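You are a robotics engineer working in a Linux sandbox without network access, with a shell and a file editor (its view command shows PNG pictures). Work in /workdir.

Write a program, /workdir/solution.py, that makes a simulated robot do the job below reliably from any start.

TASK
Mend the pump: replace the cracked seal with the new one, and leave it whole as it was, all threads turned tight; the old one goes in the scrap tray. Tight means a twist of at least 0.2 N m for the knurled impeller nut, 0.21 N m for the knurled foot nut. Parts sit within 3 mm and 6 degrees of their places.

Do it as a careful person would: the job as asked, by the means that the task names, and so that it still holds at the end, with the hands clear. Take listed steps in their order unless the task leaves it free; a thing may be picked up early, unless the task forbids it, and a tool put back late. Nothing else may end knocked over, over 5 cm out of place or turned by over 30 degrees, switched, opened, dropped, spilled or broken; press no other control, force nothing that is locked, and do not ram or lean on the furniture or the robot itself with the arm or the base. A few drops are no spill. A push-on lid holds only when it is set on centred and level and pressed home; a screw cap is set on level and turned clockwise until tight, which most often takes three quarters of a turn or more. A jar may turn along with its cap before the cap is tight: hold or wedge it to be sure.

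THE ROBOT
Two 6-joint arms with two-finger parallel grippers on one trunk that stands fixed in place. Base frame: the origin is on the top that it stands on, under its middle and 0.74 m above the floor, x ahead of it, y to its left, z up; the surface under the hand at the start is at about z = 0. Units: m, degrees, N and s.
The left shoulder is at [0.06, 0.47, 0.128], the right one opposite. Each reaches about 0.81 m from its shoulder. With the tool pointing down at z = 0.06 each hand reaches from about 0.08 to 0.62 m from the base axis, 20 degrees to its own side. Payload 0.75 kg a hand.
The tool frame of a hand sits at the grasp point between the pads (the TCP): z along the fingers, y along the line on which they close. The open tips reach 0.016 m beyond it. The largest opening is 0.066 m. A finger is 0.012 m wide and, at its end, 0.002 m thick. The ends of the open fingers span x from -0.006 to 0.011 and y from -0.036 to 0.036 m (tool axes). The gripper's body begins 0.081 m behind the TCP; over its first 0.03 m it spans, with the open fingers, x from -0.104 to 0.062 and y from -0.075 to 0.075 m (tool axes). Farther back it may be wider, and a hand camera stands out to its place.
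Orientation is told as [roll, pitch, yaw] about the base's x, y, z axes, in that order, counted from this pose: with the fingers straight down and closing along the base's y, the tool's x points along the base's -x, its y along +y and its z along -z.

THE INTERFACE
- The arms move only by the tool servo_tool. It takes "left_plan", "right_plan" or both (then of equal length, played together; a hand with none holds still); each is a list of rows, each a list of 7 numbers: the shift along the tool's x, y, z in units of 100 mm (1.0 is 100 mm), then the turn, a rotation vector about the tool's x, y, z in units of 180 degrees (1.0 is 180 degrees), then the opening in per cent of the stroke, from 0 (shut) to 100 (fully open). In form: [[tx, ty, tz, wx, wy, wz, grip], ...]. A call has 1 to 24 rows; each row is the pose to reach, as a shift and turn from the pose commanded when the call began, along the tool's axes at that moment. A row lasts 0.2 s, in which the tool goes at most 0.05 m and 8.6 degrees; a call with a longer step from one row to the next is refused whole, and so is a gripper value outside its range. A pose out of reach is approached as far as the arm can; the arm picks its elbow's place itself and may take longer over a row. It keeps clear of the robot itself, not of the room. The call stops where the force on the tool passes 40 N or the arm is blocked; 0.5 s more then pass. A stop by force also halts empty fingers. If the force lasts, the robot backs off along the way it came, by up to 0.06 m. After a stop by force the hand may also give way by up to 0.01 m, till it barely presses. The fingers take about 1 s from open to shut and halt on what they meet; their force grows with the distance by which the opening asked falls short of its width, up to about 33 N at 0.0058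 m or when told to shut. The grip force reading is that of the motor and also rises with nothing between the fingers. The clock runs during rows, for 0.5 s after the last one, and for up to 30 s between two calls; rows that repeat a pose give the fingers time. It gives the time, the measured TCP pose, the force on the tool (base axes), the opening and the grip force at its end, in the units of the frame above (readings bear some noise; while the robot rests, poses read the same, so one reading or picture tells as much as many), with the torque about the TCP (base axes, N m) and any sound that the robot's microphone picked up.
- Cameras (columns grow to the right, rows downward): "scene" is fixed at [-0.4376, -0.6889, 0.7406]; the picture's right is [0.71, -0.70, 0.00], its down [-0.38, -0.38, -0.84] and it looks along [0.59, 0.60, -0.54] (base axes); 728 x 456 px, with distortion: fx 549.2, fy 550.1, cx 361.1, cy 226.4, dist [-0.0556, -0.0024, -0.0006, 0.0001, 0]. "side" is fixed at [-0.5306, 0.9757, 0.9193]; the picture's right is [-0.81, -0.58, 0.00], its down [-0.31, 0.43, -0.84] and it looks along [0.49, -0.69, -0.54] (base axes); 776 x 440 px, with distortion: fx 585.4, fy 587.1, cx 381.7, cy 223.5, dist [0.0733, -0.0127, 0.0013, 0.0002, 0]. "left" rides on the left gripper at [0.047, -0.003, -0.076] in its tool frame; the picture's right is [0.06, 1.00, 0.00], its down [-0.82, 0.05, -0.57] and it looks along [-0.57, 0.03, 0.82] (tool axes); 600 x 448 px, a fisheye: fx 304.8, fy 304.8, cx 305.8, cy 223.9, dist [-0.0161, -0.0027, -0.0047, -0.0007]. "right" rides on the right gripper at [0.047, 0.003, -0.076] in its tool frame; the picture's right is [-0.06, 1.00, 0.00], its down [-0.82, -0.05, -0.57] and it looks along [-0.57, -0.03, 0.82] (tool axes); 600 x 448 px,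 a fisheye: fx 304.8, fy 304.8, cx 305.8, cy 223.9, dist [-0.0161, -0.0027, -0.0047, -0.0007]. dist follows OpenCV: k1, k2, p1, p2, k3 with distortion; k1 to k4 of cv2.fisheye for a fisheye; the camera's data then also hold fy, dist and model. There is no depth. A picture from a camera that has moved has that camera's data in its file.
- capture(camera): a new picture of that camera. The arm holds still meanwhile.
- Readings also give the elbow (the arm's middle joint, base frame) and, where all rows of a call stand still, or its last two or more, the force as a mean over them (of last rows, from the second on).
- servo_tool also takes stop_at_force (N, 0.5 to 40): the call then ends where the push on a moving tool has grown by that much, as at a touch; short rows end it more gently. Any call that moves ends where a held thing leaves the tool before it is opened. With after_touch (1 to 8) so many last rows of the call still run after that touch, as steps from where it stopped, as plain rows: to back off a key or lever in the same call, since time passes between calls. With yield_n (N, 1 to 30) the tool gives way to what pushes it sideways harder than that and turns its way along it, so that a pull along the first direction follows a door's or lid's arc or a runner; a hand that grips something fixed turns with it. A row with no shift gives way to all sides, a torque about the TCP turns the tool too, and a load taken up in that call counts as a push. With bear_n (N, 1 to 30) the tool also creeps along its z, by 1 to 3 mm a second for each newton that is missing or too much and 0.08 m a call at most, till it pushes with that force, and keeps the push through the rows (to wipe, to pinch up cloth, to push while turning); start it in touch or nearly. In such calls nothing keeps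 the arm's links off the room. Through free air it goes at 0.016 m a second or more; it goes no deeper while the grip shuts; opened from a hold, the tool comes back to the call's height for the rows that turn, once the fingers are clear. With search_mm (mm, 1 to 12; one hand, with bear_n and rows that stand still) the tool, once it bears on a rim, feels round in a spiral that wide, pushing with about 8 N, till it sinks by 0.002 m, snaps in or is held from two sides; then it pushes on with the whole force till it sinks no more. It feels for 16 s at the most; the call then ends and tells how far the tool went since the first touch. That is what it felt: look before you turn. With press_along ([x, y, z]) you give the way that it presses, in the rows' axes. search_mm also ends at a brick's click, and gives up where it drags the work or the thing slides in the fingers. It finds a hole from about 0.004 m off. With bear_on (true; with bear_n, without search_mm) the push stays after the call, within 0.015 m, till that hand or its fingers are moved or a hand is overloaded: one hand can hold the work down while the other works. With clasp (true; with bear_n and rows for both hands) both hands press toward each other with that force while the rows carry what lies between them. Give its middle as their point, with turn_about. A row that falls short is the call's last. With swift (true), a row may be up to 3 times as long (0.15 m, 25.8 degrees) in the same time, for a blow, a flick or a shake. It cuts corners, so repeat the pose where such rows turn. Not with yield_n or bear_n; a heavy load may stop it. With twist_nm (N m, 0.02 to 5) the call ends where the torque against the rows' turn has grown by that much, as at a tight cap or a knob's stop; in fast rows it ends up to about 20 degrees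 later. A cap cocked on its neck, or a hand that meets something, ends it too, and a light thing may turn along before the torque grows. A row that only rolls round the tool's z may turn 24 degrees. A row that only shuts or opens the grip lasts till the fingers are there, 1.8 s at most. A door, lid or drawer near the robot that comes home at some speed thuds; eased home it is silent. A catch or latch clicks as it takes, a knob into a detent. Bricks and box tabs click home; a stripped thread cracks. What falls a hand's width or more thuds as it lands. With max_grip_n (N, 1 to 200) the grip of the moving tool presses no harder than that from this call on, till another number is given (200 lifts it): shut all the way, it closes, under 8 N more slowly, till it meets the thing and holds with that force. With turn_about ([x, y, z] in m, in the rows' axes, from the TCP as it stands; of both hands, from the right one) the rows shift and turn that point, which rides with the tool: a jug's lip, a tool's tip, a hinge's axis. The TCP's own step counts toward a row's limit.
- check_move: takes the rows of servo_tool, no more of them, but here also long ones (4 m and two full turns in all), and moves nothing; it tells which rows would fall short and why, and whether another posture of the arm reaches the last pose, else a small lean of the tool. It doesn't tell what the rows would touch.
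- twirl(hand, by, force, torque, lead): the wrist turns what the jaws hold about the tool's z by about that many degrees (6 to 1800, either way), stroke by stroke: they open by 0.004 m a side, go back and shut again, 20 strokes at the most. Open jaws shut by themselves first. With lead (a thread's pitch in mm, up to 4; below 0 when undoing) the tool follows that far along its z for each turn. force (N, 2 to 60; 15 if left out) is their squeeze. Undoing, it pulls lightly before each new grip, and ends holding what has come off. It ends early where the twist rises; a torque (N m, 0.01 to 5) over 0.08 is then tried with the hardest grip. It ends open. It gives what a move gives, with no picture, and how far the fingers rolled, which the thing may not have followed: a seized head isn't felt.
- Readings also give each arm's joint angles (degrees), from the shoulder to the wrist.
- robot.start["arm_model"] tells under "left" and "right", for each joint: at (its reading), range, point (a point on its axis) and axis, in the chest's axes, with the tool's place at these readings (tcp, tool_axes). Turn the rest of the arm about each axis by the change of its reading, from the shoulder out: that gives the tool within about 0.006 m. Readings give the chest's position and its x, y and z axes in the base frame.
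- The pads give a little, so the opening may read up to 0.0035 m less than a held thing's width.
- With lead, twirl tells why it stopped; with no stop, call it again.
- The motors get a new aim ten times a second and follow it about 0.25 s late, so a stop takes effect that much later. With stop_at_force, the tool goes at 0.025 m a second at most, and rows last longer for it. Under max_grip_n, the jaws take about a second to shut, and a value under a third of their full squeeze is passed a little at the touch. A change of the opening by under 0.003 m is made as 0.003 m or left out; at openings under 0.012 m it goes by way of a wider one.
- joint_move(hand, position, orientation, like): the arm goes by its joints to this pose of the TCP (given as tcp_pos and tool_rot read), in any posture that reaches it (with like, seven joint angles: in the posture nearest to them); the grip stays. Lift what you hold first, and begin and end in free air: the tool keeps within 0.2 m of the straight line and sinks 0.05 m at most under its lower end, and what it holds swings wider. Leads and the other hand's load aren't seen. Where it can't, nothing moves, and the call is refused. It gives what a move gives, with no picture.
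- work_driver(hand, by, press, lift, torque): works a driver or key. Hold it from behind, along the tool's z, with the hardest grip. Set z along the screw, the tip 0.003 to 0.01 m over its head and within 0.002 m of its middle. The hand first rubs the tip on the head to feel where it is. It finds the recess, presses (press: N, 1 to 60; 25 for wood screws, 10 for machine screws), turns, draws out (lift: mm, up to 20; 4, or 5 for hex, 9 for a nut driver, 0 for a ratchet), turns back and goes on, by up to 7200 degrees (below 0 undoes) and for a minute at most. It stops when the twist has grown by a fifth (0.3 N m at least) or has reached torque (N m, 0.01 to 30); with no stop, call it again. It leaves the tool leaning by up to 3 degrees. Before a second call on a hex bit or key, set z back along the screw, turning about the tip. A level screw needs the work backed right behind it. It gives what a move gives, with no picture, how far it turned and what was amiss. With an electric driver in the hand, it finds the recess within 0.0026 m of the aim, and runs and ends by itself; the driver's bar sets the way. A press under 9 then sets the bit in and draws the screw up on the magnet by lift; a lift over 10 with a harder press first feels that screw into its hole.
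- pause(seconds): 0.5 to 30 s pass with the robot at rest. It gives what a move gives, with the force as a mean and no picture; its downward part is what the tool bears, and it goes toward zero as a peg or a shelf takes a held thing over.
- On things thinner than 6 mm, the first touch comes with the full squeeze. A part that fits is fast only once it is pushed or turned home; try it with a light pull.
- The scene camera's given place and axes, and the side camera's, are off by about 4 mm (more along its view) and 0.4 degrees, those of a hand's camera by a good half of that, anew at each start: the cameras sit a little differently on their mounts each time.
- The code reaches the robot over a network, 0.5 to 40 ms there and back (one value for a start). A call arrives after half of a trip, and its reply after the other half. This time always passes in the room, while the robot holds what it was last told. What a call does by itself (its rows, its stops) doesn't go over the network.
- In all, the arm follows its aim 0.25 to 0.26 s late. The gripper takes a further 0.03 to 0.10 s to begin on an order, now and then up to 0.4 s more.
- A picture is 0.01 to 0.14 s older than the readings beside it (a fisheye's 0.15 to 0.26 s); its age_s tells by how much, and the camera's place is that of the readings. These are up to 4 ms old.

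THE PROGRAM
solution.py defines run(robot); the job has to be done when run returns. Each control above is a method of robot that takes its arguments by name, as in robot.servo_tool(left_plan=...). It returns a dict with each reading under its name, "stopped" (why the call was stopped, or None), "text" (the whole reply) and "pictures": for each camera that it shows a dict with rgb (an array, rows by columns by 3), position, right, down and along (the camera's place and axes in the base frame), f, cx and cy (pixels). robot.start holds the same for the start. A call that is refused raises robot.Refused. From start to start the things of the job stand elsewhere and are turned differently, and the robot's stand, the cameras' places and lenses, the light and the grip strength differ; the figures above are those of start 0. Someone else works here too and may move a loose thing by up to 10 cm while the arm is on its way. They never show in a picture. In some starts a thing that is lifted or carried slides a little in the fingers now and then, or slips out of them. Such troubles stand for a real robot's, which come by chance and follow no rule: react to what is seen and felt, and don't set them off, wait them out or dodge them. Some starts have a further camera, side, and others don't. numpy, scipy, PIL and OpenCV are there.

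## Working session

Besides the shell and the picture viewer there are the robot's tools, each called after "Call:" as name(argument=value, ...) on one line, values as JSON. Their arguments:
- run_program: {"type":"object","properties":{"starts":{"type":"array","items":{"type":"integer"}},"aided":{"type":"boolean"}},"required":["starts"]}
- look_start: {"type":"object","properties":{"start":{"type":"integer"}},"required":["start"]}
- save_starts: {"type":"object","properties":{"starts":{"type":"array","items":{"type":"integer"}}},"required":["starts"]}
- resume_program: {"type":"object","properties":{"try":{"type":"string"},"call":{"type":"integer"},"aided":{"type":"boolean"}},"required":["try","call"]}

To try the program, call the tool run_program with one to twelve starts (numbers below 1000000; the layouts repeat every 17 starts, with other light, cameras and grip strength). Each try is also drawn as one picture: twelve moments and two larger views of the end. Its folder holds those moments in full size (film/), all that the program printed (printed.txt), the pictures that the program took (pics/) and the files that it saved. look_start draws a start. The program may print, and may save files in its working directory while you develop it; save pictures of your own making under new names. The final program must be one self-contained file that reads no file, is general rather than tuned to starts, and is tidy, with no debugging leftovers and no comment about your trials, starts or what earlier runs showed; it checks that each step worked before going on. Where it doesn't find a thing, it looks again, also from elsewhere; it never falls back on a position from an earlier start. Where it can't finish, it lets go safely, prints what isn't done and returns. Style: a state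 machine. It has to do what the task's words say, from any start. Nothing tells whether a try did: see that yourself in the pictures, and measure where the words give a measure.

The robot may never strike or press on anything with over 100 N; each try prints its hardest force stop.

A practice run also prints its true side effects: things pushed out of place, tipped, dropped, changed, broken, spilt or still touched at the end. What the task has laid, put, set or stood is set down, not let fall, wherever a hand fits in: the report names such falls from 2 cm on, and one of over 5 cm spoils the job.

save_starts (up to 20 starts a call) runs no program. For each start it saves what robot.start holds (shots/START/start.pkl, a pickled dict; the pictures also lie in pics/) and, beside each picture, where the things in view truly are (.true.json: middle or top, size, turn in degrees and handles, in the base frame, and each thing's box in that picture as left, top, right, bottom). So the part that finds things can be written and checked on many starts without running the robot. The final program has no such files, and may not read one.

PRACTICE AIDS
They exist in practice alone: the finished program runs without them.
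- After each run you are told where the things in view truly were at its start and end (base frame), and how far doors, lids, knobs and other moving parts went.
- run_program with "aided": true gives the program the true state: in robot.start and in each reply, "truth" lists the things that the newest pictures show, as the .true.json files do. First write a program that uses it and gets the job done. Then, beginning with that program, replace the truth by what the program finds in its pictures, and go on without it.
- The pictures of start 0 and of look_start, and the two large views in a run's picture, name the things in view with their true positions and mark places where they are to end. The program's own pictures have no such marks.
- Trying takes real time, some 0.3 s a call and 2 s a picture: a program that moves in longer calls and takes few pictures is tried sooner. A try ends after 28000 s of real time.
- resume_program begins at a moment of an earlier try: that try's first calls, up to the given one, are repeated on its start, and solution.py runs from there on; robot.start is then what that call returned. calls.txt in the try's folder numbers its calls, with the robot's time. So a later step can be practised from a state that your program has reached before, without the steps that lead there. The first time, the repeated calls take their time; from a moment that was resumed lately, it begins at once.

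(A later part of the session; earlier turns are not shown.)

```bash
cd /workdir && head -n 300 src/50_job.py
```

```text
# ---------------------------------------------------------------- the job

LEAD_OF_THREAD = 1.25 * MM
LOOK_HEIGHT = 0.048  # a hand stops this far over the bench, above the tallest part, to look
GUARD = 28           # the push at which a descent into the parts' level is stopped


class State(Enum):
    SURVEY = auto()
    CHOOSE = auto()
    SEARCH = auto()
    UNSCREW = auto()
    LIFT_OFF = auto()
    FETCH = auto()
    DELIVER = auto()
    PARK = auto()
    SCRAP = auto()
    FIT = auto()
    SCREW_DOWN = auto()
    TIGHTEN = auto()
    CHECK = auto()
    RECOVER = auto()
    GIVE_UP = auto()
    WITHDRAW = auto()
    DONE = auto()


PATIENCE = {State.SURVEY: 4, State.UNSCREW: 5, State.SEARCH: 8, State.FETCH: 20, State.CHOOSE: 99, State.DELIVER: 99}


class Job:
    """The state machine. Each state is the method of its name, and gives the next state."""

    def __init__(self, robot):
        self.robot = robot
        self.arms = [Arm(robot, side) for side in ("left", "right")]
        self.rests = {arm: arm.nearest(pointing_down((0.3, arm.shoulder[1], max(arm.tool[2, 3], 0.32)), 0))
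                      for arm in self.arms}
        self.bench = Bench(self.arms)
        self.arm, self.part, self.hold = self.arms[0], None, None
        self.state, self.visits, self.bumps = State.SURVEY, Counter(), 0

    def step(self):
        state = self.state
        self.visits[state, self.part] += 1
        try:
            if self.visits[state, self.part] > PATIENCE.get(state, 12) or state is State.CHOOSE and self.bumps > 8:
                self.state = State.GIVE_UP
            else:
                self.state = getattr(self, state.name.lower())()
        except (Trouble, Bump, self.robot.Refused, ValueError) as trouble:
            print(f"{state.name.lower()}: {trouble}")
            self.bumps += isinstance(trouble, Bump)
            self.state = {State.GIVE_UP: State.WITHDRAW, State.WITHDRAW: State.DONE}.get(state, State.RECOVER)

    # -- small steps

    @property
    def holding(self):
        return self.part is not None and self.part.spot is Spot.HAND

    def load(self):
        """The held part as a solid, if there is one."""
        return [(self.part.shape, self.arm.tool @ self.hold)] if self.holding else []

    def use(self, arm):
        if arm is not self.arm:
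            self.travel(self.rests[self.arm])
            self.arm = arm

    def travel(self, goal):
        load = carry(self.hold, self.part.shape.cloud) if self.holding else None
        for waypoint in self.bench.route(self.arm, goal, load):
            self.arm.move(waypoint)
            if self.holding:
                self.feel_grip()

    def rise(self, height):
        if self.arm.tool[2, 3] < 0.3:
            self.arm.push(self.arm.nearest(shift(z=height) @ self.arm.tool))

    def look(self):
        view = self.arm.look()
        if self.holding:
            self.part.pose = self.arm.tool @ self.hold
        return view

    def look_at(self, target, distance, rolls=(0, 60, -60, 120, -120)):
        """A picture of the target from the first of these wrist rolls that is free, or None."""
        load = carry(self.hold, self.part.shape.cloud) if self.holding else None
        for rolled in rolls:
            tool = self.bench.vantage(self.arm, target, distance, rolled * DEG, load)
            if tool is not None:
                self.travel(tool)
                return self.look()
        return None

    def take_bearings(self, view, but=None):
        """Correct the arm's pose from the pump in this view."""
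        hiding = self.load() + ([but.solid] if but else [])
        if not any(self.arm.learn_place(view, self.bench.landmarks(but), hiding + ROBOT, wide) for wide in (False, True)):
            raise Trouble("the pump does not look as it should")

    def feel_grip(self):
        if self.arm.opening < self.part.width / 3:
            raise Trouble(f"the {self.part.name} has left the fingers")

    def see_grip(self, view):
        """Find how the part lies in the fingers, where it may have slid."""
        tool = self.arm.tool
        held, pinch = [(self.part.shape, tool @ self.hold)], tool @ shift(z=PINCH_DEPTH)
        turn = 1.5 * self.part.eared
        fit = view.fit(held, pinch, spread([1.2, 0.7, 1.2], [0.7, 1.5, turn]), search=8)
        slides = [np.array([0, 0, depth * MM, 0, tilt * DEG, 0]) for depth in (0, 4, 8) for tilt in (0, 8, -8, 16, -16)]
        slid = view.fit(held, pinch, spread([4, 0.8, 5], [1, 10, 2 * turn]), guesses=slides, search=22)
        if slid.support > fit.support + 0.12:
            fit = slid
        if fit.support > self.part.plain - 0.15:
            self.part.pose = fit.motion @ tool @ self.hold
            self.hold = inverse(tool) @ self.part.pose

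    def take(self, tool, **bounds):
        """Shut the fingers on the part with the tool at this pose."""
        self.arm.settle(tool, **bounds)
        self.hold = inverse(self.arm.tool) @ self.part.pose
        self.hold[1, 3] = 0
        self.arm.set_opening(0)
        if abs(self.arm.opening - self.part.width) > 3.5 * MM:
            raise Trouble(f"the fingers do not close on the {self.part.name}")
        self.part.sought = None

    def let_go(self):
        self.arm.set_opening(self.part.width + FINGER_ROOM)

    def reach_over(self, rolled):
        """Bring the open hand over a part on the pump; the tool's pose for taking it."""
        part = self.part
        self.use(self.bench.fitter(part))
        self.let_go()
        yaw = wrap(self.arm.bearing(part.pose[:3, 3]) - rolled - yaw_of(part.pose))
        part.hand_yaw = np.sign(yaw) * 90 * DEG if part.eared else yaw
        tool = grasp(part, part.pose, part.hand_yaw)
        self.travel(shift(z=max(0.025, 0.172 - tool[2, 3])) @ tool)
        self.take_bearings(self.arm.look())
        return tool

    def grip_nut(self, rolled, off_centre=0.0):
        """Take a fresh grip on the nut, with the wrist rolled back to this angle."""
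        arm, place = self.arm, self.part.pose[:3, 3]
        if arm.grip == 0:
            self.let_go()
        if abs(rolled - arm.rolled) > 5 * DEG:
            arm.roll(rolled - arm.rolled)
        self.take(grasp(self.part, upright(place), yaw_of(arm.tool)) @ shift(x=-off_centre), across=1.2 * MM,
                  along=1.5 * MM, turn=2 * DEG, tries=4)

    def turn_nut(self, angle, **options):
        """Turn the held nut along its thread; how far it went."""
        before = self.arm.rolled
        self.arm.roll(angle, LEAD_OF_THREAD, **options)
        turned = self.arm.rolled - before
        self.part.pose = shift(z=-LEAD_OF_THREAD * turned / (2 * np.pi)) @ self.part.pose
        self.part.pose[2, 3] = max(self.part.pose[2, 3], self.part.seat[2, 3])
        self.feel_grip()
        return turned

    def nut_is_free(self):
        """Pull lightly: a nut that is off its thread comes along."""
        return self.arm.push(shift(z=0.006) @ self.arm.tool) > -0.003

    def twist(self):
        self.arm.wait()
        return self.arm.torque[2]

    def peer(self, target, distance, attempt):
        """A picture of a place, with the nearer hand if both are free and from a side that varies; or None."""
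        with suppress(Trouble):
            if not self.holding:
                self.use(min(self.arms, key=lambda arm: arm.span(target) - 0.12 * (arm is self.arm)))
                self.arm.set_opening(STROKE)
            return self.look_at(target, distance, np.roll([0, 90, -90, 150, -45, 45], -attempt))
        return None

    def locate(self, part, looks):
        """Look for a lost part, outward from where it last was, till two views agree on it; whether they do."""
        bench, seat = self.bench, self.bench.pump @ part.seat
        part.home = False
        if part.sought is None:
            perches = bench.perches(part)
            part.sought = perches, np.exp(-apart(perches[:, :2], part.pose[:2, 3]) / 0.1)
            over_pin = apart(part.pose[:2, 3], seat[:2, 3]) < 0.05 and part.floor(part.pose) > seat[2, 3] - 0.02
            for attempt in range(2 * over_pin):
                view = self.peer(part.middle(seat), 0.08, attempt)
                seen = view and bench.on_pin(view, part)
                if seen is not None:
                    part.pose, part.spot = seen, Spot.PUMP
                    return True
        perches, chance = part.sought
        nearness = np.exp(-cdist(perches, perches, "sqeuclidean") / 0.04 ** 2)
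        for attempt in range(looks):
            best = np.argmax(nearness @ chance / np.sqrt(nearness.sum(1)))
            chance *= 1 - 0.5 * nearness[best]
            view = self.peer(perches[best], 0.15, attempt)
            if view is None:
                continue
            chance[bench.shown(view, part, perches)] *= 0.15
            for place in bench.find(view, part, perches, part.rests)[:2]:
                closer = self.peer(part.middle(place), 0.08, attempt + 1)
                nearby = perches[apart(perches, part.middle(place)) < 0.04]
                for seen in [] if closer is None else bench.find(closer, part, nearby, part.rests):
                    part.pose, part.spot, part.hand_yaw = seen, Spot.BENCH, None
                    return True
        return False

    def watch(self, view):
        """See that the parts that were laid down near the hand are still there."""
        for part in self.bench.parts:
            if part.spot is Spot.BENCH and part is not self.part and self.bench.gone(view, part):
                part.spot = Spot.UNKNOWN
                self.locate(part, 5)
                raise Trouble(f"the {part.name} is not where it was")

    def set_down(self, place):
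        """Stand the held part on something, by touch, and see that it stays there."""
        arm, part = self.arm, self.part
        part.tried.append((arm, place @ inverse(self.hold)))
        self.travel(shift(z=LOOK_HEIGHT) @ place @ inverse(self.hold))
        view = self.look()
        self.see_grip(view)
        self.watch(view)
        tool = place @ inverse(self.hold)
        arm.move(shift(z=0.009) @ tool, stop_at_force=GUARD)
        arm.settle(shift(z=0.007) @ tool, across=2 * MM, along=3 * MM, tries=2)
        if not arm.lower(shift(z=-0.016) @ tool) or arm.tool[2, 3] > tool[2, 3] + 0.009:
            raise Trouble(f"the {part.name} does not come to rest where it should")
        self.let_go()
        felt = part.at_rest(arm.tool @ self.hold)
        off_level = part.floor(felt) - part.floor(place)
        part.pose = shift(z=np.clip(off_level, -2 * MM, 2 * MM) - off_level) @ felt
        part.spot, part.tried = Spot.BENCH, []
        self.rise(0.045)
        seen = self.bench.sight(self.look(), part, part.pose, 0.012)
        if seen is None:
            part.spot = Spot.UNKNOWN
        else:
            part.pose, part.hand_yaw = seen, yaw_of(inverse(seen) @ arm.tool)

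    def overview(self):
        """Learn how the camera sits on the hand; views of the bench from high up, the last from the rest."""
        arm, views = self.arm, []
        place = np.array([0.22, 0.4 * arm.shoulder[1], self.rests[arm][2, 3]])
        arm.move(arm.nearest(pointing_down(place, arm.bearing(place))))
        for opening in (STROKE / 2, STROKE):
            arm.set_opening(opening)
            arm.learn_seat()
        views.append(arm.look())
        arm.move(self.rests[arm])
        return [*views, arm.look()]

    def calibrate(self):
        """Learn the arm's true pose from views of the pump; those views."""
        arm, views = self.arm, []
        for rolled, distance, x, y in ((0, 0.14, 0, 0), (-80, 0.11, 0.04, 0.05), (-150, 0.09, 0.03, -0.05),
                                       (0, 0.08, 0, 0.07), (80, 0.11, -0.03, -0.05), (150, 0.09, 0, 0.03)):
            view = self.look_at(carry(self.bench.pump, (x, y, 0.15)), distance, [rolled])
            if view and arm.learn_place(view, self.bench.landmarks(), ROBOT, wide=len(views) < 3):
                views.append(view)
        if len(views) < 3:
            raise Trouble(f"the {arm.side} hand does not get a good view of the pump")
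        return views

    def refind(self, place, marks, shape, at, target):
        """The pose of the tray or the leaflet, from a close look where it was last seen."""
        view = self.look_at(carry(place, target), 0.16)
        if view is None:
            return place
        found, score = match([view], marks, around(place[:3, 3], 0.14))
        if score < 0.25:
            return None
        turns = [np.r_[np.zeros(5), turn * DEG] for turn in range(-14, 15, 2)]
        fits = [(view.fit([(shape, near @ at)], near, spread([10, 10, 1.5], [0.3, 0.3, 8]),
                          self.bench.landmarks() + self.load(), turns, 20), near) for near in (place, found)]
        fit, near = max(fits, key=lambda pair: pair[0].support)
        found = fit.motion @ near if fit.support > 0.55 else found
        return upright((*found[:2, 3], 0), yaw_of(found))

    def refind_tray(self):
        found = self.refind(self.bench.tray, TRAY_MARKS, TRAY, np.eye(4), (0, 0, 0.03))
        if found is None:
            self.bench.tray = match(self.room_views(), TRAY_MARKS, GROUND)[0]
            raise Trouble("the scrap tray is not where it was")
        self.bench.tray = found

    def room_views(self):
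        return [View(self.robot.capture(camera=name)["pictures"][name])
                for name in self.robot.start["pictures"] if name not in ("left", "right")]

    # -- the states
```

```bash
cd /workdir && tail -n +301 src/50_job.py; cat mk.sh; cat harness.py; cat x5.py; cat ed.py
```

```text
    def survey(self):
        """Find the pump, the tray and the leaflet, and calibrate both arms on the pump."""
        bench, views = self.bench, self.room_views()
        for self.arm in self.arms:
            self.arm.move(self.rests[self.arm])
        for self.arm in self.arms:
            views += self.overview()
        pump, score = match(views, PUMP_MARKS, GROUND)
        if score < 0.5:
            raise Trouble("the pump is not in sight")
        bench.place_pump(pump)
        bench.tray = match(views, TRAY_MARKS, GROUND)[0]
        bench.leaflet = match(views, LEAFLET_MARKS, GROUND)[0]
        near, far = sorted(self.arms, key=lambda arm: arm.span(pump[:3, 3]))
        self.arm, close_views = near, []
        for arm in (near, far):
            self.use(arm)
            close_views += self.calibrate()
            if arm is near:
                motion = arm.shed_stand()
                bench.place_pump(motion @ bench.pump)
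                for view in close_views:
                    view.pose, view.hand = motion @ view.pose, motion @ view.hand
            if arm is min(self.arms, key=lambda arm: arm.span(bench.leaflet[:3, 3])):
                bench.leaflet = self.refind(bench.leaflet, LEAFLET_MARKS, LEAFLET_BOARD, LEAFLET_LEAN, (0, -0.1, 0.1))
            if arm is min(self.arms, key=lambda arm: arm.span(bench.tray[:3, 3])):
                self.refind_tray()
        seal = bench.new_seal
        seal.pose = bench.pump
        perches = bench.perches(seal)
        for place in chain.from_iterable(bench.find(view, seal, perches, [0]) for view in close_views):
            if tilt_of(place) < DEG:
                seal.pose, seal.spot = place, Spot.BENCH
                break
        return State.CHOOSE

    def choose(self):
        """Pick the part to deal with next: any that is lost or astray, then down the stack and up again."""
        bench = self.bench
        for self.part in bench.parts:
            if self.part.spot is Spot.UNKNOWN:
                return State.SEARCH
        if bench.handover is None:
            bench.handover = bench.berth(bench.old_seal, self.arms)
        for self.part in bench.parts:
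            if bench.astray(self.part):
                return State.FETCH
        if bench.old_seal.spot is Spot.PUMP:
            self.part = bench.mounted()[-1]
            return State.UNSCREW if self.part.tight else State.LIFT_OFF
        self.part = bench.due if bench.scrapped else bench.old_seal
        if self.part is None:
            return State.WITHDRAW
        if self.part.spot is Spot.BENCH:
            return State.FETCH
        return State.SCREW_DOWN if self.part.tight else State.LIFT_OFF

    def search(self):
        if self.locate(self.part, 30):
            return State.CHOOSE
        print(f"search: the {self.part.name} is nowhere to be seen")
        return State.GIVE_UP

    def unscrew(self):
        """Turn a nut off its thread, stroke by stroke."""
        part = self.part
        self.reach_over(STROKE_TURN / 2)
        part.home = False
        for _ in range(16):
            self.grip_nut(STROKE_TURN / 2)
            broken = 0.0
            if part.pose[2, 3] < part.seat[2, 3] + 0.5 * MM:
                broken = self.turn_nut(-35 * DEG)
                if self.twist() < -0.2:
                    continue
            self.turn_nut(-STROKE_TURN - broken)
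            if part.pose[2, 3] > part.seat[2, 3] + THREAD_START - 1.2 * MM and self.nut_is_free():
                part.spot = Spot.HAND
                self.rise(0.012)
                self.feel_grip()
                return State.DELIVER
            part.pose[2, 3] = min(part.pose[2, 3], part.seat[2, 3] + THREAD_START)
        raise Trouble(f"the {part.name} does not come off")

    def lift_off(self):
        """Draw a part straight up off its pin."""
        part = self.part
        self.take(self.reach_over(0.0))
        part.spot, part.home = Spot.HAND, False
        self.arm.push(shift(z=part.entry + 0.01) @ self.bench.pump @ part.seat @ inverse(self.hold))
        self.feel_grip()
        return State.DELIVER

    def fetch(self):
        """Take a part up from the bench, with the arm that will need it if that one has a good grasp."""
        bench, part = self.bench, self.part
        found = bench.taker(part, part.pose)
        if found is None:
            part.spot, part.tried = Spot.UNKNOWN, part.tried + [(None, part.pose)]
            raise Trouble(f"no hand gets at the {part.name}")
        (arm, tool), planned_for = found, part.pose
        self.use(arm)
        part.tried.append((self.arm, tool))
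        self.let_go()
        self.travel(shift(z=LOOK_HEIGHT) @ tool)
        for doubt, height in ((0.022, 0.022), (0.005, 0.003)):
            view = self.look()
            seen = bench.sight(view, part, part.pose, doubt)
            if seen is None:
                part.spot = Spot.UNKNOWN
                raise Trouble(f"the {part.name} is not where it was")
            tool, part.pose = seen @ inverse(part.pose) @ tool, seen
            change = difference(seen, planned_for)
            if np.linalg.norm(change[:2]) > 0.01 or np.linalg.norm(change[3:]) > 20 * DEG:
                part.tried.pop()
                return State.FETCH
            self.watch(view)
            self.arm.move(shift(z=height) @ tool, stop_at_force=GUARD)
        self.take(tool)
        part.spot, part.tried = Spot.HAND, []
        self.rise(0.025)
        self.feel_grip()
        return State.DELIVER

    def deliver(self):
        """Decide where the held part goes; one that this hand cannot bring there is put down for a fresh grasp."""
        bench, part = self.bench, self.part
        if part is bench.old_seal:
            return State.PARK if bench.tray_berth(self.arm, self.hold) is None else State.SCRAP
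        if part is not bench.due or bench.seating(self.arm, part, self.hold) is None:
            return State.PARK
        return State.FIT

    def park(self):
        bench, part = self.bench, self.part
        self.set_down(bench.berth_leaving_room(part, [self.arm, bench.deliverer(part)], self.hold))
        return State.CHOOSE

    def scrap(self):
        self.refind_tray()
        place = self.bench.tray_berth(self.arm, self.hold)
        if place is None:
            return State.PARK
        self.set_down(place)
        self.refind_tray()
        return State.CHOOSE

    def fit(self):
        """Line the held part up over its pin by sight, and lower it by touch."""
        arm, part = self.arm, self.part
        seat = self.bench.seating(arm, part, self.hold)

        def above(height):
            return shift(z=height) @ seat @ inverse(self.hold)

        self.travel(above(part.entry + 0.016))
        for gap in (0.008, 0.003):
            view = self.look()
            self.see_grip(view)
            if self.bench.seating(arm, part, self.hold) is None:
                raise Trouble(f"the {part.name} has slid in the fingers")
            self.take_bearings(view)
            arm.settle(above(part.entry + gap), across=0.3 * MM if gap < 0.005 else MM, along=1.8 * MM)
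        if part.tight:
            arm.lower(above(0.0))
        else:
            if arm.lower(above(part.entry - 0.008)) or arm.lower(above(0.008), step=7 * MM):
                raise Trouble(f"the {part.name} misses its pin")
            arm.lower(above(-0.01))
        place = arm.tool @ self.hold
        if place[2, 3] - seat[2, 3] > (THREAD_START if part.tight else 0) + 0.0035:
            raise Trouble(f"the {part.name} does not go down")
        part.pose, part.spot = seat, Spot.PUMP
        if part.tight:
            part.pose = shift(z=THREAD_START) @ seat
            return State.SCREW_DOWN
        return State.CHECK

    def screw_down(self):
        """Start a nut on its thread under a light push, and run it down till it bears."""
        arm, part = self.arm, self.part
        if arm.grip > 0:
            self.reach_over(-STROKE_TURN / 2)
            self.grip_nut(-STROKE_TURN / 2)
            arm.lower(shift(z=-0.007) @ arm.tool)
        turned = self.turn_nut(STROKE_TURN, twist_nm=0.15)
        if not arm.stopped and self.nut_is_free():
            part.spot = Spot.HAND
            raise Trouble(f"the {part.name} does not catch its thread")
        while not arm.stopped:
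            if turned > 9 * 2 * np.pi:
                raise Trouble(f"the {part.name} does not come to bear")
            self.grip_nut(-STROKE_TURN / 2)
            turned += self.turn_nut(STROKE_TURN, twist_nm=0.15)
        return State.TIGHTEN

    def tighten(self):
        """Turn the nut on in small steps till the twist is well over what it needs."""
        arm, part = self.arm, self.part
        self.let_go()
        arm.roll(-40 * DEG - arm.rolled)
        arm.roll(8 * DEG, 0)
        friction, peak = self.twist(), 0.0
        for reserve in (1.35, 1.3, 1.2, 1.1):
            self.grip_nut(-32 * DEG, off_centre=2 * MM)
            for _ in range(10):
                self.turn_nut(3 * DEG)
                peak = max(peak, arm.torque[2] - friction)
                if peak > 1.55 * part.tight:
                    break
            if peak > reserve * part.tight:
                print(f"{part.name}: tightened to {peak:.2f} N m")
                return State.CHECK
        raise Trouble(f"the {part.name} takes only {peak:.2f} N m")

    def check(self):
        """Let go, and see that the part sits in its place."""
        part = self.part
        self.let_go()
        self.rise(max(0.03, 0.18 - self.arm.tool[2, 3]))
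        view = self.arm.look()
        self.take_bearings(view, but=part)
        fit = view.fit([part.solid], part.pose, spread([1, 1, 3], [2, 2, 2 * part.eared]), self.bench.landmarks(part),
                       [np.array([0, 0, height * MM, 0, 0, 0]) for height in (0, 4, 8)], 5)
        part.pose = fit.motion @ part.pose
        seat = self.bench.pump @ part.seat
        if fit.support < part.plain - 0.2 or np.linalg.norm(part.pose[:3, 3] - seat[:3, 3]) > 0.003:
            raise Trouble(f"the {part.name} does not sit in its place")
        part.pose, part.home = upright((*part.pose[:2, 3], seat[2, 3]), yaw_of(part.pose)), True
        return State.CHOOSE

    def recover(self):
        """Get the hand free, with the part if it still has it."""
        arm, part = self.arm, self.part
        arm.wait()
        if self.bench.new_seal.pose is None:
            arm.move(arm.nearest(shift(z=self.rests[arm][2, 3] - arm.tool[2, 3]) @ arm.tool))
            arm.move(self.rests[arm])
            return State.SURVEY
        if self.holding and arm.opening > part.width / 3:
            place, seat = arm.tool @ self.hold, self.bench.pump @ part.seat
            on_pin = np.linalg.norm(place[:2, 3] - seat[:2, 3]) < 0.02
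            self.rise(max((seat[2, 3] + part.entry + 0.012 - place[2, 3]) * on_pin, 0.012))
            return State.DELIVER
        if part is not None and arm.grip == 0:
            if arm.opening < part.width - 3.5 * MM:
                part.pose, part.spot = arm.tool @ self.hold, Spot.UNKNOWN
            self.let_go()
        self.rise(0.03)
        return State.CHOOSE

    def give_up(self):
        if self.holding:
            self.recover()
        if self.holding:
            self.park()
        return State.WITHDRAW

    def withdraw(self):
        if self.arm.grip == 0 and not self.holding:
            self.let_go()
        if self.bench.pump is not None:
            self.travel(self.rests[self.arm])
        return State.DONE

    def undone(self):
        bench = self.bench
        return ["the cracked seal is not in the scrap tray"] * (not bench.scrapped) + [
            f"the {part.name} is not {'tight' if part.tight else 'seated'} in its place"
            for part in bench.stack if part.spot is not Spot.PUMP or not part.home]


def run(robot):
    job = Job(robot)
    while job.state is not State.DONE:
        job.step()
    print("Not done: " + "; ".join(job.undone()) if job.undone() else "The pump is mended.")
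#!/bin/bash
# usage: mk.sh [python lines...]  -> development build with the harness;  mk.sh final -> clean build
cd /workdir
if [ "$1" = final ]; then cat src/*.py > solution.py; else ( cat src/*.py; for l in "$@"; do echo "$l"; done; cat harness.py ) > solution.py; fi
python3 -c "import ast;ast.parse(open('solution.py').read())" && wc -l solution.py
# development harness: exec'd after the sources
import pickle,sys,time,traceback,builtins,os
np.set_printoptions(suppress=True,linewidth=200)
def md(x): return ' '.join(f'{v:.1f}' for v in np.r_[x[:3]/MM,x[3:6]/DEG])
class Proxy:
    def __init__(s,r,n=0): s.r,s.n,s.t,s.start,s.Refused,s.last=r,n,0,r.start,r.Refused,None
    def __getattr__(s,k):
        f=getattr(s.r,k)
        def g(**a):
            x=f(**a); s.n+=1; s.t=x.get('t',s.t); s.last=x
            for l in x['text'].split('\n'):
                if any(w in l.lower() for w in('sound','heard','stopped','short','thud','click','crack')) and 'truth' not in l: log('   !!',k,l[:200])
            return x
        return g
R=None; J=None; LOG=None; NV=[0]; QUIET=[0]
def log(*a): builtins.print(f'{R.n:4d} {R.t:6.0f}',*a,file=LOG,flush=True)
def print(*a): log('PRINT',*a); builtins.print(*a)
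def wrap_method(cls,name,after):
    f=getattr(cls,name)
    def g(s,*a,**k):
        r=f(s,*a,**k); after(s,r,*a,**k); return r
    setattr(cls,name,g)
def _look(s,v):
    v.id=NV[0]=R.n; os.makedirs('views',exist_ok=True)
    pickle.dump(dict(rgb=cv2.imencode('.png',v.rgb)[1],f=v.focal[0],fy=v.focal[1],cx=v.centre[0],cy=v.centre[1],dist=v.dist,model='fisheye',position=v.pose[:3,3].copy(),right=v.pose[:3,0].copy(),down=v.pose[:3,1].copy(),along=v.pose[:3,2].copy(),clear=cv2.imencode('.png',v.clear)[1],hand=v.hand,opening=v.opening,job=dump(J),truth=R.last.get('truth')),open(f'views/{v.id:04d}.pkl','wb'))
    log('  look',s.side,np.round(s.tool[:3,3]/MM),f'rolled {s.rolled/DEG:.0f} tilt {180-tilt_of(s.tool)/DEG:.0f}')
def dump(job):
    rs=[job.robot]; job.robot=None
    for a in job.arms: a.robot=None
    import io
    class P(pickle.Pickler):
        def persistent_id(s,o):
            if isinstance(o,Shape): return next(k for k,v in globals().items() if v is o)
            if isinstance(o,Enum): return f'{type(o).__name__}.{o.name}'
            if isinstance(o,type) and o in(Job,Arm,Bench,Part): return o.__name__
    b=io.BytesIO()
    st=dict(job={k:v for k,v in job.__dict__.items() if k not in('arms','rests','bench','arm','part','troubles','visits')},arms=[a.__dict__ for a in job.arms],rests=[job.rests[a] for a in job.arms],arm=job.arms.index(job.arm),
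        part=None if job.part is None else job.bench.parts.index(job.part),parts=[{k:getattr(p,k) for k in ('spot','home','pose','hand_yaw')} for p in job.bench.parts],bench={k:v for k,v in job.bench.__dict__.items() if k not in('arms','parts','stack','old_seal','new_seal')})
    P(b).dump(st); job.robot=rs[0]
    for a in job.arms: a.robot=rs[0]
    return b.getvalue()
def undump(b,robot):
    import io
    class U(pickle.Unpickler):
        def persistent_load(s,k): return eval(k.replace('Spot.TRAY','Spot.BENCH'))
    st=U(io.BytesIO(b)).load(); job=Job(robot if robot is not None and 'arm_model' in robot.start and len(robot.start['pictures'])>2 else type('r',(),dict(start=pickle.load(open('/workdir/shots/0/start.pkl','rb')))))
    job.robot=robot; job.__dict__.update(st['job'],robot=robot)
    for a,d,r in zip(job.arms,st['arms'],st['rests']): a.__dict__.update(d,robot=robot); job.rests[a]=r
    job.arm=job.arms[st['arm']]; job.bench.__dict__.update(st['bench'])
    for p,d in zip(job.bench.parts,st['parts']): p.__dict__.update(d)
    job.part=None if st['part'] is None else job.bench.parts[st['part']]
    return job
def install():
    wrap_method(Arm,'look',_look)
    def _fit(s,f,things,*a,**k):
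        if not QUIET[0]: log('    fit',[n for n,v in globals().items() if v is things[0][0]][:1],f'sup {f.support:.2f}/{f.weakest:.2f} n {f.count}',md(f.twist))
    wrap_method(View,'fit',_fit)
    ff=Bench.find
    def find(s,view,part,*a,**k):
        QUIET[0]=1; rs=ff(s,view,part,*a,**k)
        for r in rs:
            f=s._fit_near(view,part,r,.003); log('    find',part.name,getattr(view,'id',0),np.round(part.middle(r)/MM),round(tilt_of(r)/DEG),f'{f.support:.2f} {f.weakest:.2f} clutter {s._clutter(view,part,r):.2f}')
        QUIET[0]=0; return rs
    Bench.find=find
    gg=Bench.gone
    def gone(s,*a):
        QUIET[0]=1; r=gg(s,*a); QUIET[0]=0; return r
    Bench.gone=gone
    wrap_method(Arm,'settle',lambda s,r,goal,**k: log('    settle',md(difference(s.tool,goal))))
    wrap_method(Arm,'push',lambda s,r,goal: log('    push',md(difference(s.tool,goal)),f'z {s.tool[2,3]/MM:.1f} F',s.force))
    wrap_method(Arm,'roll',lambda s,r,ang,*a,**k: log(f'    roll {ang/DEG:.0f} -> {s.rolled/DEG:.0f} T {s.torque[2]:.2f} w {s.opening/MM:.1f}',np.round(s.tool[:3,3]/MM,1),s.force) if s.grip==0 else None)
    wrap_method(Arm,'set_opening',lambda s,r,o: log(f'    shut w {s.opening/MM:.1f} z {s.tool[2,3]/MM:.1f} grip',R.last[s.side+'_grasp_force'],s.force) if o==0 else None)
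    wrap_method(Job,'twist',lambda s,r: log(f'    twist {r:.2f}'))
    wrap_method(Job,'see_grip',lambda s,r,v: log('    hold',np.round(s.hold[:3,3]/MM,1),f'tilt {180-tilt_of(s.hold)/DEG:.1f}'))
    global match
    m=match
    def match(views,marks,allowed):
        p,sc=m(views,marks,allowed); log('    match',marks[0][3],len(views),np.round(p[:2,3]/MM),round(yaw_of(p)/DEG),f'{sc:.2f}'); return p,sc
def slip(way=0.0):
    a=J.arm; p=a.tool@J.hold; a.grip=100*(J.part.width+.02)/STROKE; d=a.tool[:3,:3].T@np.array([np.cos(way),np.sin(way),0])
    try: a._send([[*(d*.04*k),0,0,0,a.grip] for k in range(1,4)],a.aim)
    except Trouble: pass
    a.aim=a.angles+a.lag; a.set_opening(STROKE); a.wait(2); log('SLIP',J.part.name,np.round(p[:3,3]/MM))
    for t in R.capture(camera='scene').get('truth') or []:
        if J.part.name.split()[-1] in t['name']: log('  TRUTH',t['name'],t.get('centre'))
    a.grip=0; a.opening=0.0
def run(robot,resume=globals().get('RESUME'),until=globals().get('UNTIL')):
    global R,J,LOG
    LOG=open('log.txt','w'); R=Proxy(robot,resume[1] if resume else 0); install(); os.makedirs('states',exist_ok=True)
    if resume:
        import glob
        R.start=dict(robot.start,pictures=dict.fromkeys(pickle.load(open(f'/workdir/runs/{resume[0]}/cams.pkl','rb'))))
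        b=open(f'/workdir/runs/{resume[0]}/states/{resume[1]:04d}.pkl','rb').read(); J=undump(b,None); J.robot=R
        for a in J.arms: a.robot=R
    else: J=Job(R)
    pickle.dump(list(R.start['pictures']),open('cams.pkl','wb')); t0=time.time()
    if globals().get('EXP'):
        exec(open('/workdir/'+EXP).read(),globals()); return
    loop(until,t0)
def loop(until,t0):
    while J.state is not State.DONE:
        if not os.path.exists(f'states/{R.n:04d}.pkl'): open(f'states/{R.n:04d}.pkl','wb').write(dump(J))
        if J.state not in(State.CHOOSE,State.DELIVER): log('==',J.state.name,J.part and J.part.name,f'[{time.time()-t0:.0f}s]')
        if until and until(J): break
        was=J.state
        try: J.step()
        except Exception: log('CRASH',traceback.format_exc()); builtins.print('CRASH'); return
        if was is State.SURVEY:
            B=J.bench
            for n,p in(('pump',B.pump),('tray',B.tray),('leaflet',B.leaflet),('seal',B.new_seal.pose)): log('  FOUND',n,None if p is None else (np.round(p[:3,3]/MM,1),round(yaw_of(p)/DEG,1)))
            for a in J.arms: log('  ERR',a.side,np.round(a.errors[:6]/DEG,1),md(a.errors[6:12]),np.round(a.errors[12:15]/MM,1),round(a.errors[15]/DEG,1))
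    print('UNDONE',len(J.undone()),'troubles',sum(v for (k,_),v in J.visits.items() if k is State.RECOVER),f't {R.t:.0f} real {time.time()-t0:.0f}')
# practice only: let held parts fall at random moments, to exercise the recovery
import random
rng=random.Random(int(abs(R.start['left_tcp_pos'][0])*1e7+abs(R.start['right_tcp_pos'][1])*1e5)+globals().get('SEED',0))
_send0=Arm._send; PICK={}; DROPS=Counter(); RATE=globals().get('RATE',1.0); ONLY=globals().get('ONLY')
def _truth(part):
    for cam in ('scene','side'):
        if cam in R.start['pictures']:
            for t in R.capture(camera=cam).get('truth') or []:
                if part.name.split()[-1] in t['name'] and ('foot' in t['name'])==('foot' in part.name): log('  TRUTH',cam,t['name'],t.get('centre'),t.get('size'),{k:v for k,v in t.items() if 'tilt' in k or 'up' in k})
def _send(a,rows,aim,**o):
    p=J.part
    if not J.holding: PICK.pop('z',None)
    elif a.grip==0 and not o and J.state in(State.PARK,State.FIT,State.SCRAP,State.LIFT_OFF) and DROPS[p]<1 and (not ONLY or p.name in ONLY):
        z0=PICK.setdefault('z',a.tool[2,3]-(0 if J.state is State.LIFT_OFF else .02)); T=a.tool; prev=T[:3,3]
        for k,r in enumerate(rows):
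            at=carry(T,np.array(r[:3])*.1); d=at-prev; prev=at
            hz=(0.10 if d[2]>.012 else 0.03 if np.hypot(*d[:2])>.012 else 0)*(at[2]>z0+.045)*RATE
            if rng.random()<hz:
                DROPS[p]+=1; g=100*(p.width+.012)/STROKE
                rr=[list(x) for x in rows[:k+1]]+[list(x[:6])+[g] for x in (rows[k+1:k+2] or rows[k:k+1])]
                a._note(R.servo_tool(**{f'{a.side}_plan':[[*map(float,x)] for x in rr[:24]]}))
                a._note(R.servo_tool(**{f'{a.side}_plan':[[0,0,0,0,0,0,g]]*2})); a._note(R.servo_tool(**{f'{a.side}_plan':[[0,0,0,0,0,0,0]]}))
                a.aim,a.heading=a.angles+a.lag,np.zeros(6); a.wait(2)
                log('SLIP',p.name,J.state.name,np.round((a.tool@J.hold)[:3,3]/MM),'across' if d[2]<=.012 else 'rise'); _truth(p)
                J.bumps-=1; raise Bump('test drop of the '+p.name)
    return _send0(a,rows,aim,**o)
Arm._send=_send
loop(None,time.time())
for p in J.bench.parts:
    if p.spot is Spot.UNKNOWN or J.undone() and p is J.part: _truth(p)
def sub(f,*pairs):
    import glob
    p=glob.glob(f'/workdir/src/{f}*')[0]; s=open(p).read()
    for a,b in zip(pairs[::2],pairs[1::2]):
        assert s.count(a)==1,(s.count(a),a); s=s.replace(a,b)
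    open(p,'w').write(s)
def between(f,a,b,new):
    import glob
    p=glob.glob(f'/workdir/src/{f}*')[0]; s=open(p).read(); assert s.count(a)==1,(s.count(a),a); i=s.index(a); j=s.index(b,i+1) if b else len(s)
    open(p,'w').write(s[:i]+new+s[j:])
```

```bash
cd /workdir && cat env.py t4.py z5.py t2.py crop.py; ls runs | tail -40; grep -E "==|FOUND|PRINT|!!|CRASH|SLIP|find " runs/031_start99/log.txt | tail -30
```

```text
import glob,pickle,os,sys,time
for _f in sorted(glob.glob('/workdir/src/*.py')): exec(compile(open(_f).read(),_f,'exec'))
np.set_printoptions(suppress=True,linewidth=200)
from top import truth
from mont import mont
def md(x): return np.round(np.r_[x[:3]/MM,x[3:6]/DEG],1)
def draw(view,things,others=(),zoom=2,col=(0,255,0),im=None):
    if im is None: im=cv2.resize(view.rgb[:,:,::-1],None,fx=zoom,fy=zoom,interpolation=cv2.INTER_CUBIC)
    for u in view.outline(things,others)[1]: cv2.circle(im,tuple(np.round(((u+.5)*zoom-.5)*16).astype(int)),12,col,-1,cv2.LINE_AA,4)
    return im
def fat(d):
    v=View(d); v.clear=d['clear']; v.hand=d.get('hand'); v.opening=d.get('opening',0); return v
G=lambda p:type('g',(),p)
def start(k): return pickle.load(open(f'/workdir/shots/{k}/start.pkl','rb'))
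def tp(k,n):
    t=[t for t in truth(k) if t['name']==n][0]; return upright((*t.get('centre',t.get('top'))[:2],0),t['yaw']*DEG)
exec(open('/workdir/harness.py').read().split('def install')[0].replace('def print(','def _print('))
def lv(run,n):
    f=glob.glob(f'/workdir/runs/{run}/views/{n:04d}.pkl')[0]; d=pickle.load(open(f,'rb'))
    d['rgb']=cv2.imdecode(d['rgb'],1); d['clear']=cv2.imdecode(d['clear'],0); v=fat(d); v.truth=d['truth']
    return v,undump(d['job'],None)
def ids(run): return sorted(int(os.path.basename(f)[:4]) for f in glob.glob(f'/workdir/runs/{run}/views/*.pkl'))
def state(run,n): return undump(open(glob.glob(f'/workdir/runs/{run}/states/{n:04d}.pkl')[0],'rb').read(),None)
exec(open('env.py').read())
for run,n,name in eval(sys.argv[1]):
    v,J=lv(run,n); B=J.bench; p=([p for p in B.parts if p.name==name and p.spot is Spot.UNKNOWN] or [J.part])[-1]
    t=time.time(); P=B.perches(p); rs=list(B.find(v,p,P,p.rests))
    print(n,name,f'{time.time()-t:.1f}s',[(*np.round(p.middle(r)/MM).astype(int).tolist(),round(tilt_of(r)/DEG),'%.2f/%.2f'%((f:=B._fit_near(v,p,r,.003)).support,f.weakest)) for r in rs],flush=True)
exec(open('env.py').read())
run,ns,at=eval(sys.argv[1]); at=np.array(at)*MM
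for n in ns:
    v,j=lv(run,n); p=j.part; b=j.bench
    per=b.perches(p); per=per[apart(per,at)<.04]
    busy=v.sample(cv2.GaussianBlur(v.busy,(0,0),12),v.project(per+(0,0,p.height/2)))
    print(n,'perches',len(per),'busy',(busy>.03).sum(),'shown',b.shown(v,p,per).sum(),'nearest',np.round(apart(per[:,:2],at[:2]).min()/MM))
    o=Bench._sighting
    def s(self,view,part,near,doubt,may_lean=False):
        m,pl=o(self,view,part,near,doubt,may_lean)
        if apart(part.middle(pl),at)<.012: print('   ',np.round(part.middle(near)/MM),round(tilt_of(near)/DEG),may_lean,'->',round(m+part.plain,2),np.round(part.middle(pl)/MM),round(tilt_of(pl)/DEG),'clutter',round(self._clutter(view,part,pl),2),self._has_room(part,pl),self._has_colour(view,part,pl))
        return m,pl
    Bench._sighting=s; b.find(v,p,per,p.rests); Bench._sighting=o
exec(open('env.py').read())
def mk(k):
    R=G(dict(start=start(k))); arms=[Arm(R,s) for s in('left','right')]; B=Bench(arms)
    B.place_pump(tp(k,"suction plate")@upright((0,0,0),90*DEG)); B.tray=tp(k,"scrap tray"); B.leaflet=tp(k,"drainage pump leaflet")
    rj=lambda m,d: upright((*np.random.randn(2)*m*MM,0),np.random.randn()*d*DEG)
    B.place_pump(B.pump@rj(2,.3)); B.tray=B.tray@rj(3,1); B.leaflet=B.leaflet@rj(5,1.5)
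    B.new_seal.pose=tp(k,'new seal')@rj(2,1); B.new_seal.spot=Spot.BENCH; B.handover=B.berth(B.old_seal,arms)
    return B
def goto(B,arm,goal,load=None):
    w=B.route(arm,goal,load); arm.angles=arm.angles_for(goal); return w
def pic(B):
    im=np.full((330,400,3),255,np.uint8); ii,jj=np.indices(im.shape[:2]); P=np.c_[((280-ii)/400).ravel(),((200-jj)/400).ravel(),np.full(ii.size,.003)]
    for z in (.1,.02,.003):
        P[:,2]=z; im.reshape(-1,3)[room(as_balls(P),B.solids())<=0]=(200,160,120) if z>.05 else (90,90,90)
    return im
if __name__=='__main__':
  ims=[]
  for k in eval(sys.argv[1]):
    B=mk(k); t=time.time(); row=f'{k}'
    try:
      for part in B.stack[:0:-1]+[B.old_seal]:
        arm=B.fitter(part); yaw=90*DEG if part.eared else arm.bearing(part.pose[:3,3]); tool=grasp(part,part.pose,yaw if not part.eared else (yaw if arm.side=='right' else -yaw)); hold=inverse(tool)@part.pose
        goto(B,arm,shift(z=part.entry+.008)@tool); part.spot=Spot.HAND
        if part is B.old_seal and B.tray_berth(arm,hold) is not None: row+=' direct'; place=B.tray_berth(arm,hold)
        else: place=B.berth_leaving_room(part,[arm]+[a for a in B.arms if a is not arm and part is B.old_seal],hold)
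        w=goto(B,arm,shift(z=.048)@place@inverse(hold),carry(hold,part.shape.cloud)); part.pose=place; part.spot=Spot.BENCH; row+=f' {arm.side[0]}{max(x[2,3] for x in w):.2f}'
      ims.append(pic(B)); B.old_seal.spot=Spot.UNKNOWN
      for arm in B.arms:
        g=B.best_grasp(arm,B.new_seal,B.new_seal.pose); row+=f' | {arm.side[0]} '+('-' if g is None else f'tilt {180-tilt_of(g[0])/DEG:.0f} yaw {yaw_of(g[0])/DEG:.0f} free {B.clearance(arm,g[0][None],.043,but=B.new_seal)[0]/MM:.0f}')
    except Trouble as e: row+=f' TROUBLE {part.name} {e}'; ims.append(pic(B))
    print(row,round(time.time()-t,1),flush=True)
  mont(ims,'v/a.png',5,0.8,list(range(40)))
exec(open('env.py').read())
# usage: crop.py "[(run,n,(x,y,z)|None)]" cols half zoom  -> crops round a point (default: the job's part)
items=eval(sys.argv[1]); cols=int(sys.argv[2]); h=int(sys.argv[3]); z=float(sys.argv[4]); ims=[]
for run,n,p in items:
    v,j=lv(run,n); p=j.part.middle(j.part.pose) if p is None else np.array(p)*MM
    c=v.project(p); im=cv2.getRectSubPix(np.ascontiguousarray(v.rgb[:,:,::-1]),(2*h,2*h),tuple(map(float,c))); ims.append(cv2.resize(im,None,fx=z,fy=z,interpolation=cv2.INTER_CUBIC))
mont(ims,'v/a.png',cols,1.0,[i[1] for i in items])
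023_start48
024_start48
025_start48
026_start48
027_start48
028_start68
028_start73
028_start76
028_start81
029_start73
030_start85
030_start86
030_start87
030_start88
030_start89
030_start91
031_start100
031_start101
031_start102
031_start90
031_start92
031_start93
031_start94
031_start95
031_start96
031_start97
031_start98
031_start99
032_start1001
032_start1002
032_start1003
032_start1004
032_start1005
032_start1006
032_start1007
032_start1008
032_start1009
032_start1010
032_start1011
032_start1012
  72    105   FOUND leaflet (array([410.2, 291.6,   0. ]), np.float64(-96.9))
  72    105   FOUND seal (array([147.5,  99.1,  -0.5]), np.float64(-0.6))
  72    105 == SEARCH new seal [179s]
  86    130     find new seal 86 [ 49. 131.   9.] 0 0.84 0.78 clutter 0.00
  92    146     find new seal 92 [ 50. 132.   8.] 0 0.87 0.77 clutter 0.00
  92    146 == UNSCREW foot nut [232s]
 133    222 == PARK foot nut [323s]
 150    242 == UNSCREW foot nut [373s]
 196    327 == PARK foot nut [597s]
 212    346 == LIFT_OFF strainer [627s]
 221    356 == PARK strainer [640s]
 237    372 == LIFT_OFF spacer [663s]
 247    383 == PARK spacer [674s]
 263    401 == LIFT_OFF spacer [701s]
 275    416 == PARK spacer [719s]
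 290    433 == LIFT_OFF suction plate [749s]
 300    447 == PARK suction plate [768s]
 314    462 == UNSCREW impeller nut [793s]
 359    545 == PARK impeller nut [898s]
 361    548    !! servo_tool heard: thud
 361    548    !! servo_tool stopped in row 5 (left hand): the held thing left the tool; the commanded pose is now the measured one
 361    548 PRINT park: stopped in row 5 (left hand): the held thing left the tool; the commanded pose is now the measured one
 361    548 == RECOVER impeller nut [902s]
 364    552 == SEARCH impeller nut [904s]
 378    583     find impeller nut 378 [ 48. 132.  23.] 180 0.99 0.98 clutter 0.50
 485    796     find impeller nut 485 [ 56. 132.  23.] 180 0.83 0.76 clutter 0.52
 511    853 PRINT search: the impeller nut is nowhere to be seen
 511    853 == GIVE_UP impeller nut [1306s]
 511    853 == WITHDRAW impeller nut [1306s]
 512    862 PRINT UNDONE 9 troubles 1 t 862 real 1313
```

```bash
cd /workdir && grep -E "look|find" runs/031_start99/log.txt | awk '$1>=364' | head -50; grep -i -E "impeller nut" runs/031_start99/*.txt | grep -v "^runs/031_start99/log\|calls" | head; ls runs/031_start99
```

```text
 368    558   look left [160. 275. 157.] rolled 1 tilt 1
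 372    570   look left [295. 271. 147.] rolled 97 tilt 1
 378    583   look left [ 71. 145. 153.] rolled -94 tilt 0
 378    583     find impeller nut 378 [ 48. 132.  23.] 180 0.99 0.98 clutter 0.50
 383    600   look left [ 54. 118. 183.] rolled 152 tilt 0
 387    604   look left [146.  80. 249.] rolled 154 tilt 0
 392    615   look left [195.  84. 188.] rolled -47 tilt 0
 398    627   look left [128. 331. 187.] rolled 52 tilt 16
 402    636   look left [354. 219. 234.] rolled 1 tilt 0
 406    642   look left [361. 333. 226.] rolled 98 tilt 15
 410    649   look left [147.  89. 244.] rolled -94 tilt 1
 415    660   look left [360. 187. 239.] rolled 154 tilt 16
 419    667   look left [175.  84. 190.] rolled -47 tilt 1
 423    676   look left [377. 377. 235.] rolled 49 tilt 1
 427    681   look left [226. 473. 194.] rolled 1 tilt 1
 431    692   look left [341. 144. 218.] rolled 96 tilt 14
 436    702   look left [345. 230. 188.] rolled -95 tilt 15
 441    716   look left [172. 104. 247.] rolled 154 tilt 0
 446    727   look left [-41. 125. 144.] rolled -47 tilt 1
 452    738   look left [257. 129. 149.] rolled 49 tilt 0
 456    748   look left [372. 314. 236.] rolled 1 tilt 1
 460    754   look left [353. 212. 226.] rolled 97 tilt 15
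 465    762   look left [-76. 362. 145.] rolled -96 tilt 15
 471    773   look left [379. 394. 195.] rolled 154 tilt 15
 477    783   look left [371. 226. 221.] rolled -48 tilt 15
 481    789   look left [324. 214. 194.] rolled 53 tilt 31
 485    796   look left [147.  79. 204.] rolled 1 tilt 0
 485    796     find impeller nut 485 [ 56. 132.  23.] 180 0.83 0.76 clutter 0.52
 489    805   look left [ 71. 132. 182.] rolled 93 tilt 0
 493    811   look left [355. 358. 203.] rolled 102 tilt 30
 497    820   look left [358. 171. 230.] rolled -94 tilt 1
 502    830   look left [172. 105. 243.] rolled 153 tilt 0
 507    842   look left [301.  64. 143.] rolled -47 tilt 15
 511    853   look left [164.  48. 196.] rolled 49 tilt 1
runs/031_start99/printed.txt:search: the impeller nut is nowhere to be seen
calls.txt
cams.pkl
film
film.png
log.txt
pics
printed.txt
solution.py
states
views
```

```bash
cd /workdir && cat l5.py; python3 l5.py 031_start99 "[368,372,402,436,452,481]" 3 0.9
```

```text
exec(open('env.py').read())
run=sys.argv[1]; ns=eval(sys.argv[2])
ims=[lv(run,n)[0].rgb[:,:,::-1] for n in ns]
mont(ims,'v/a.png',int(sys.argv[3]) if len(sys.argv)>3 else 3,float(sys.argv[4]) if len(sys.argv)>4 else 1.0,ns)
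```

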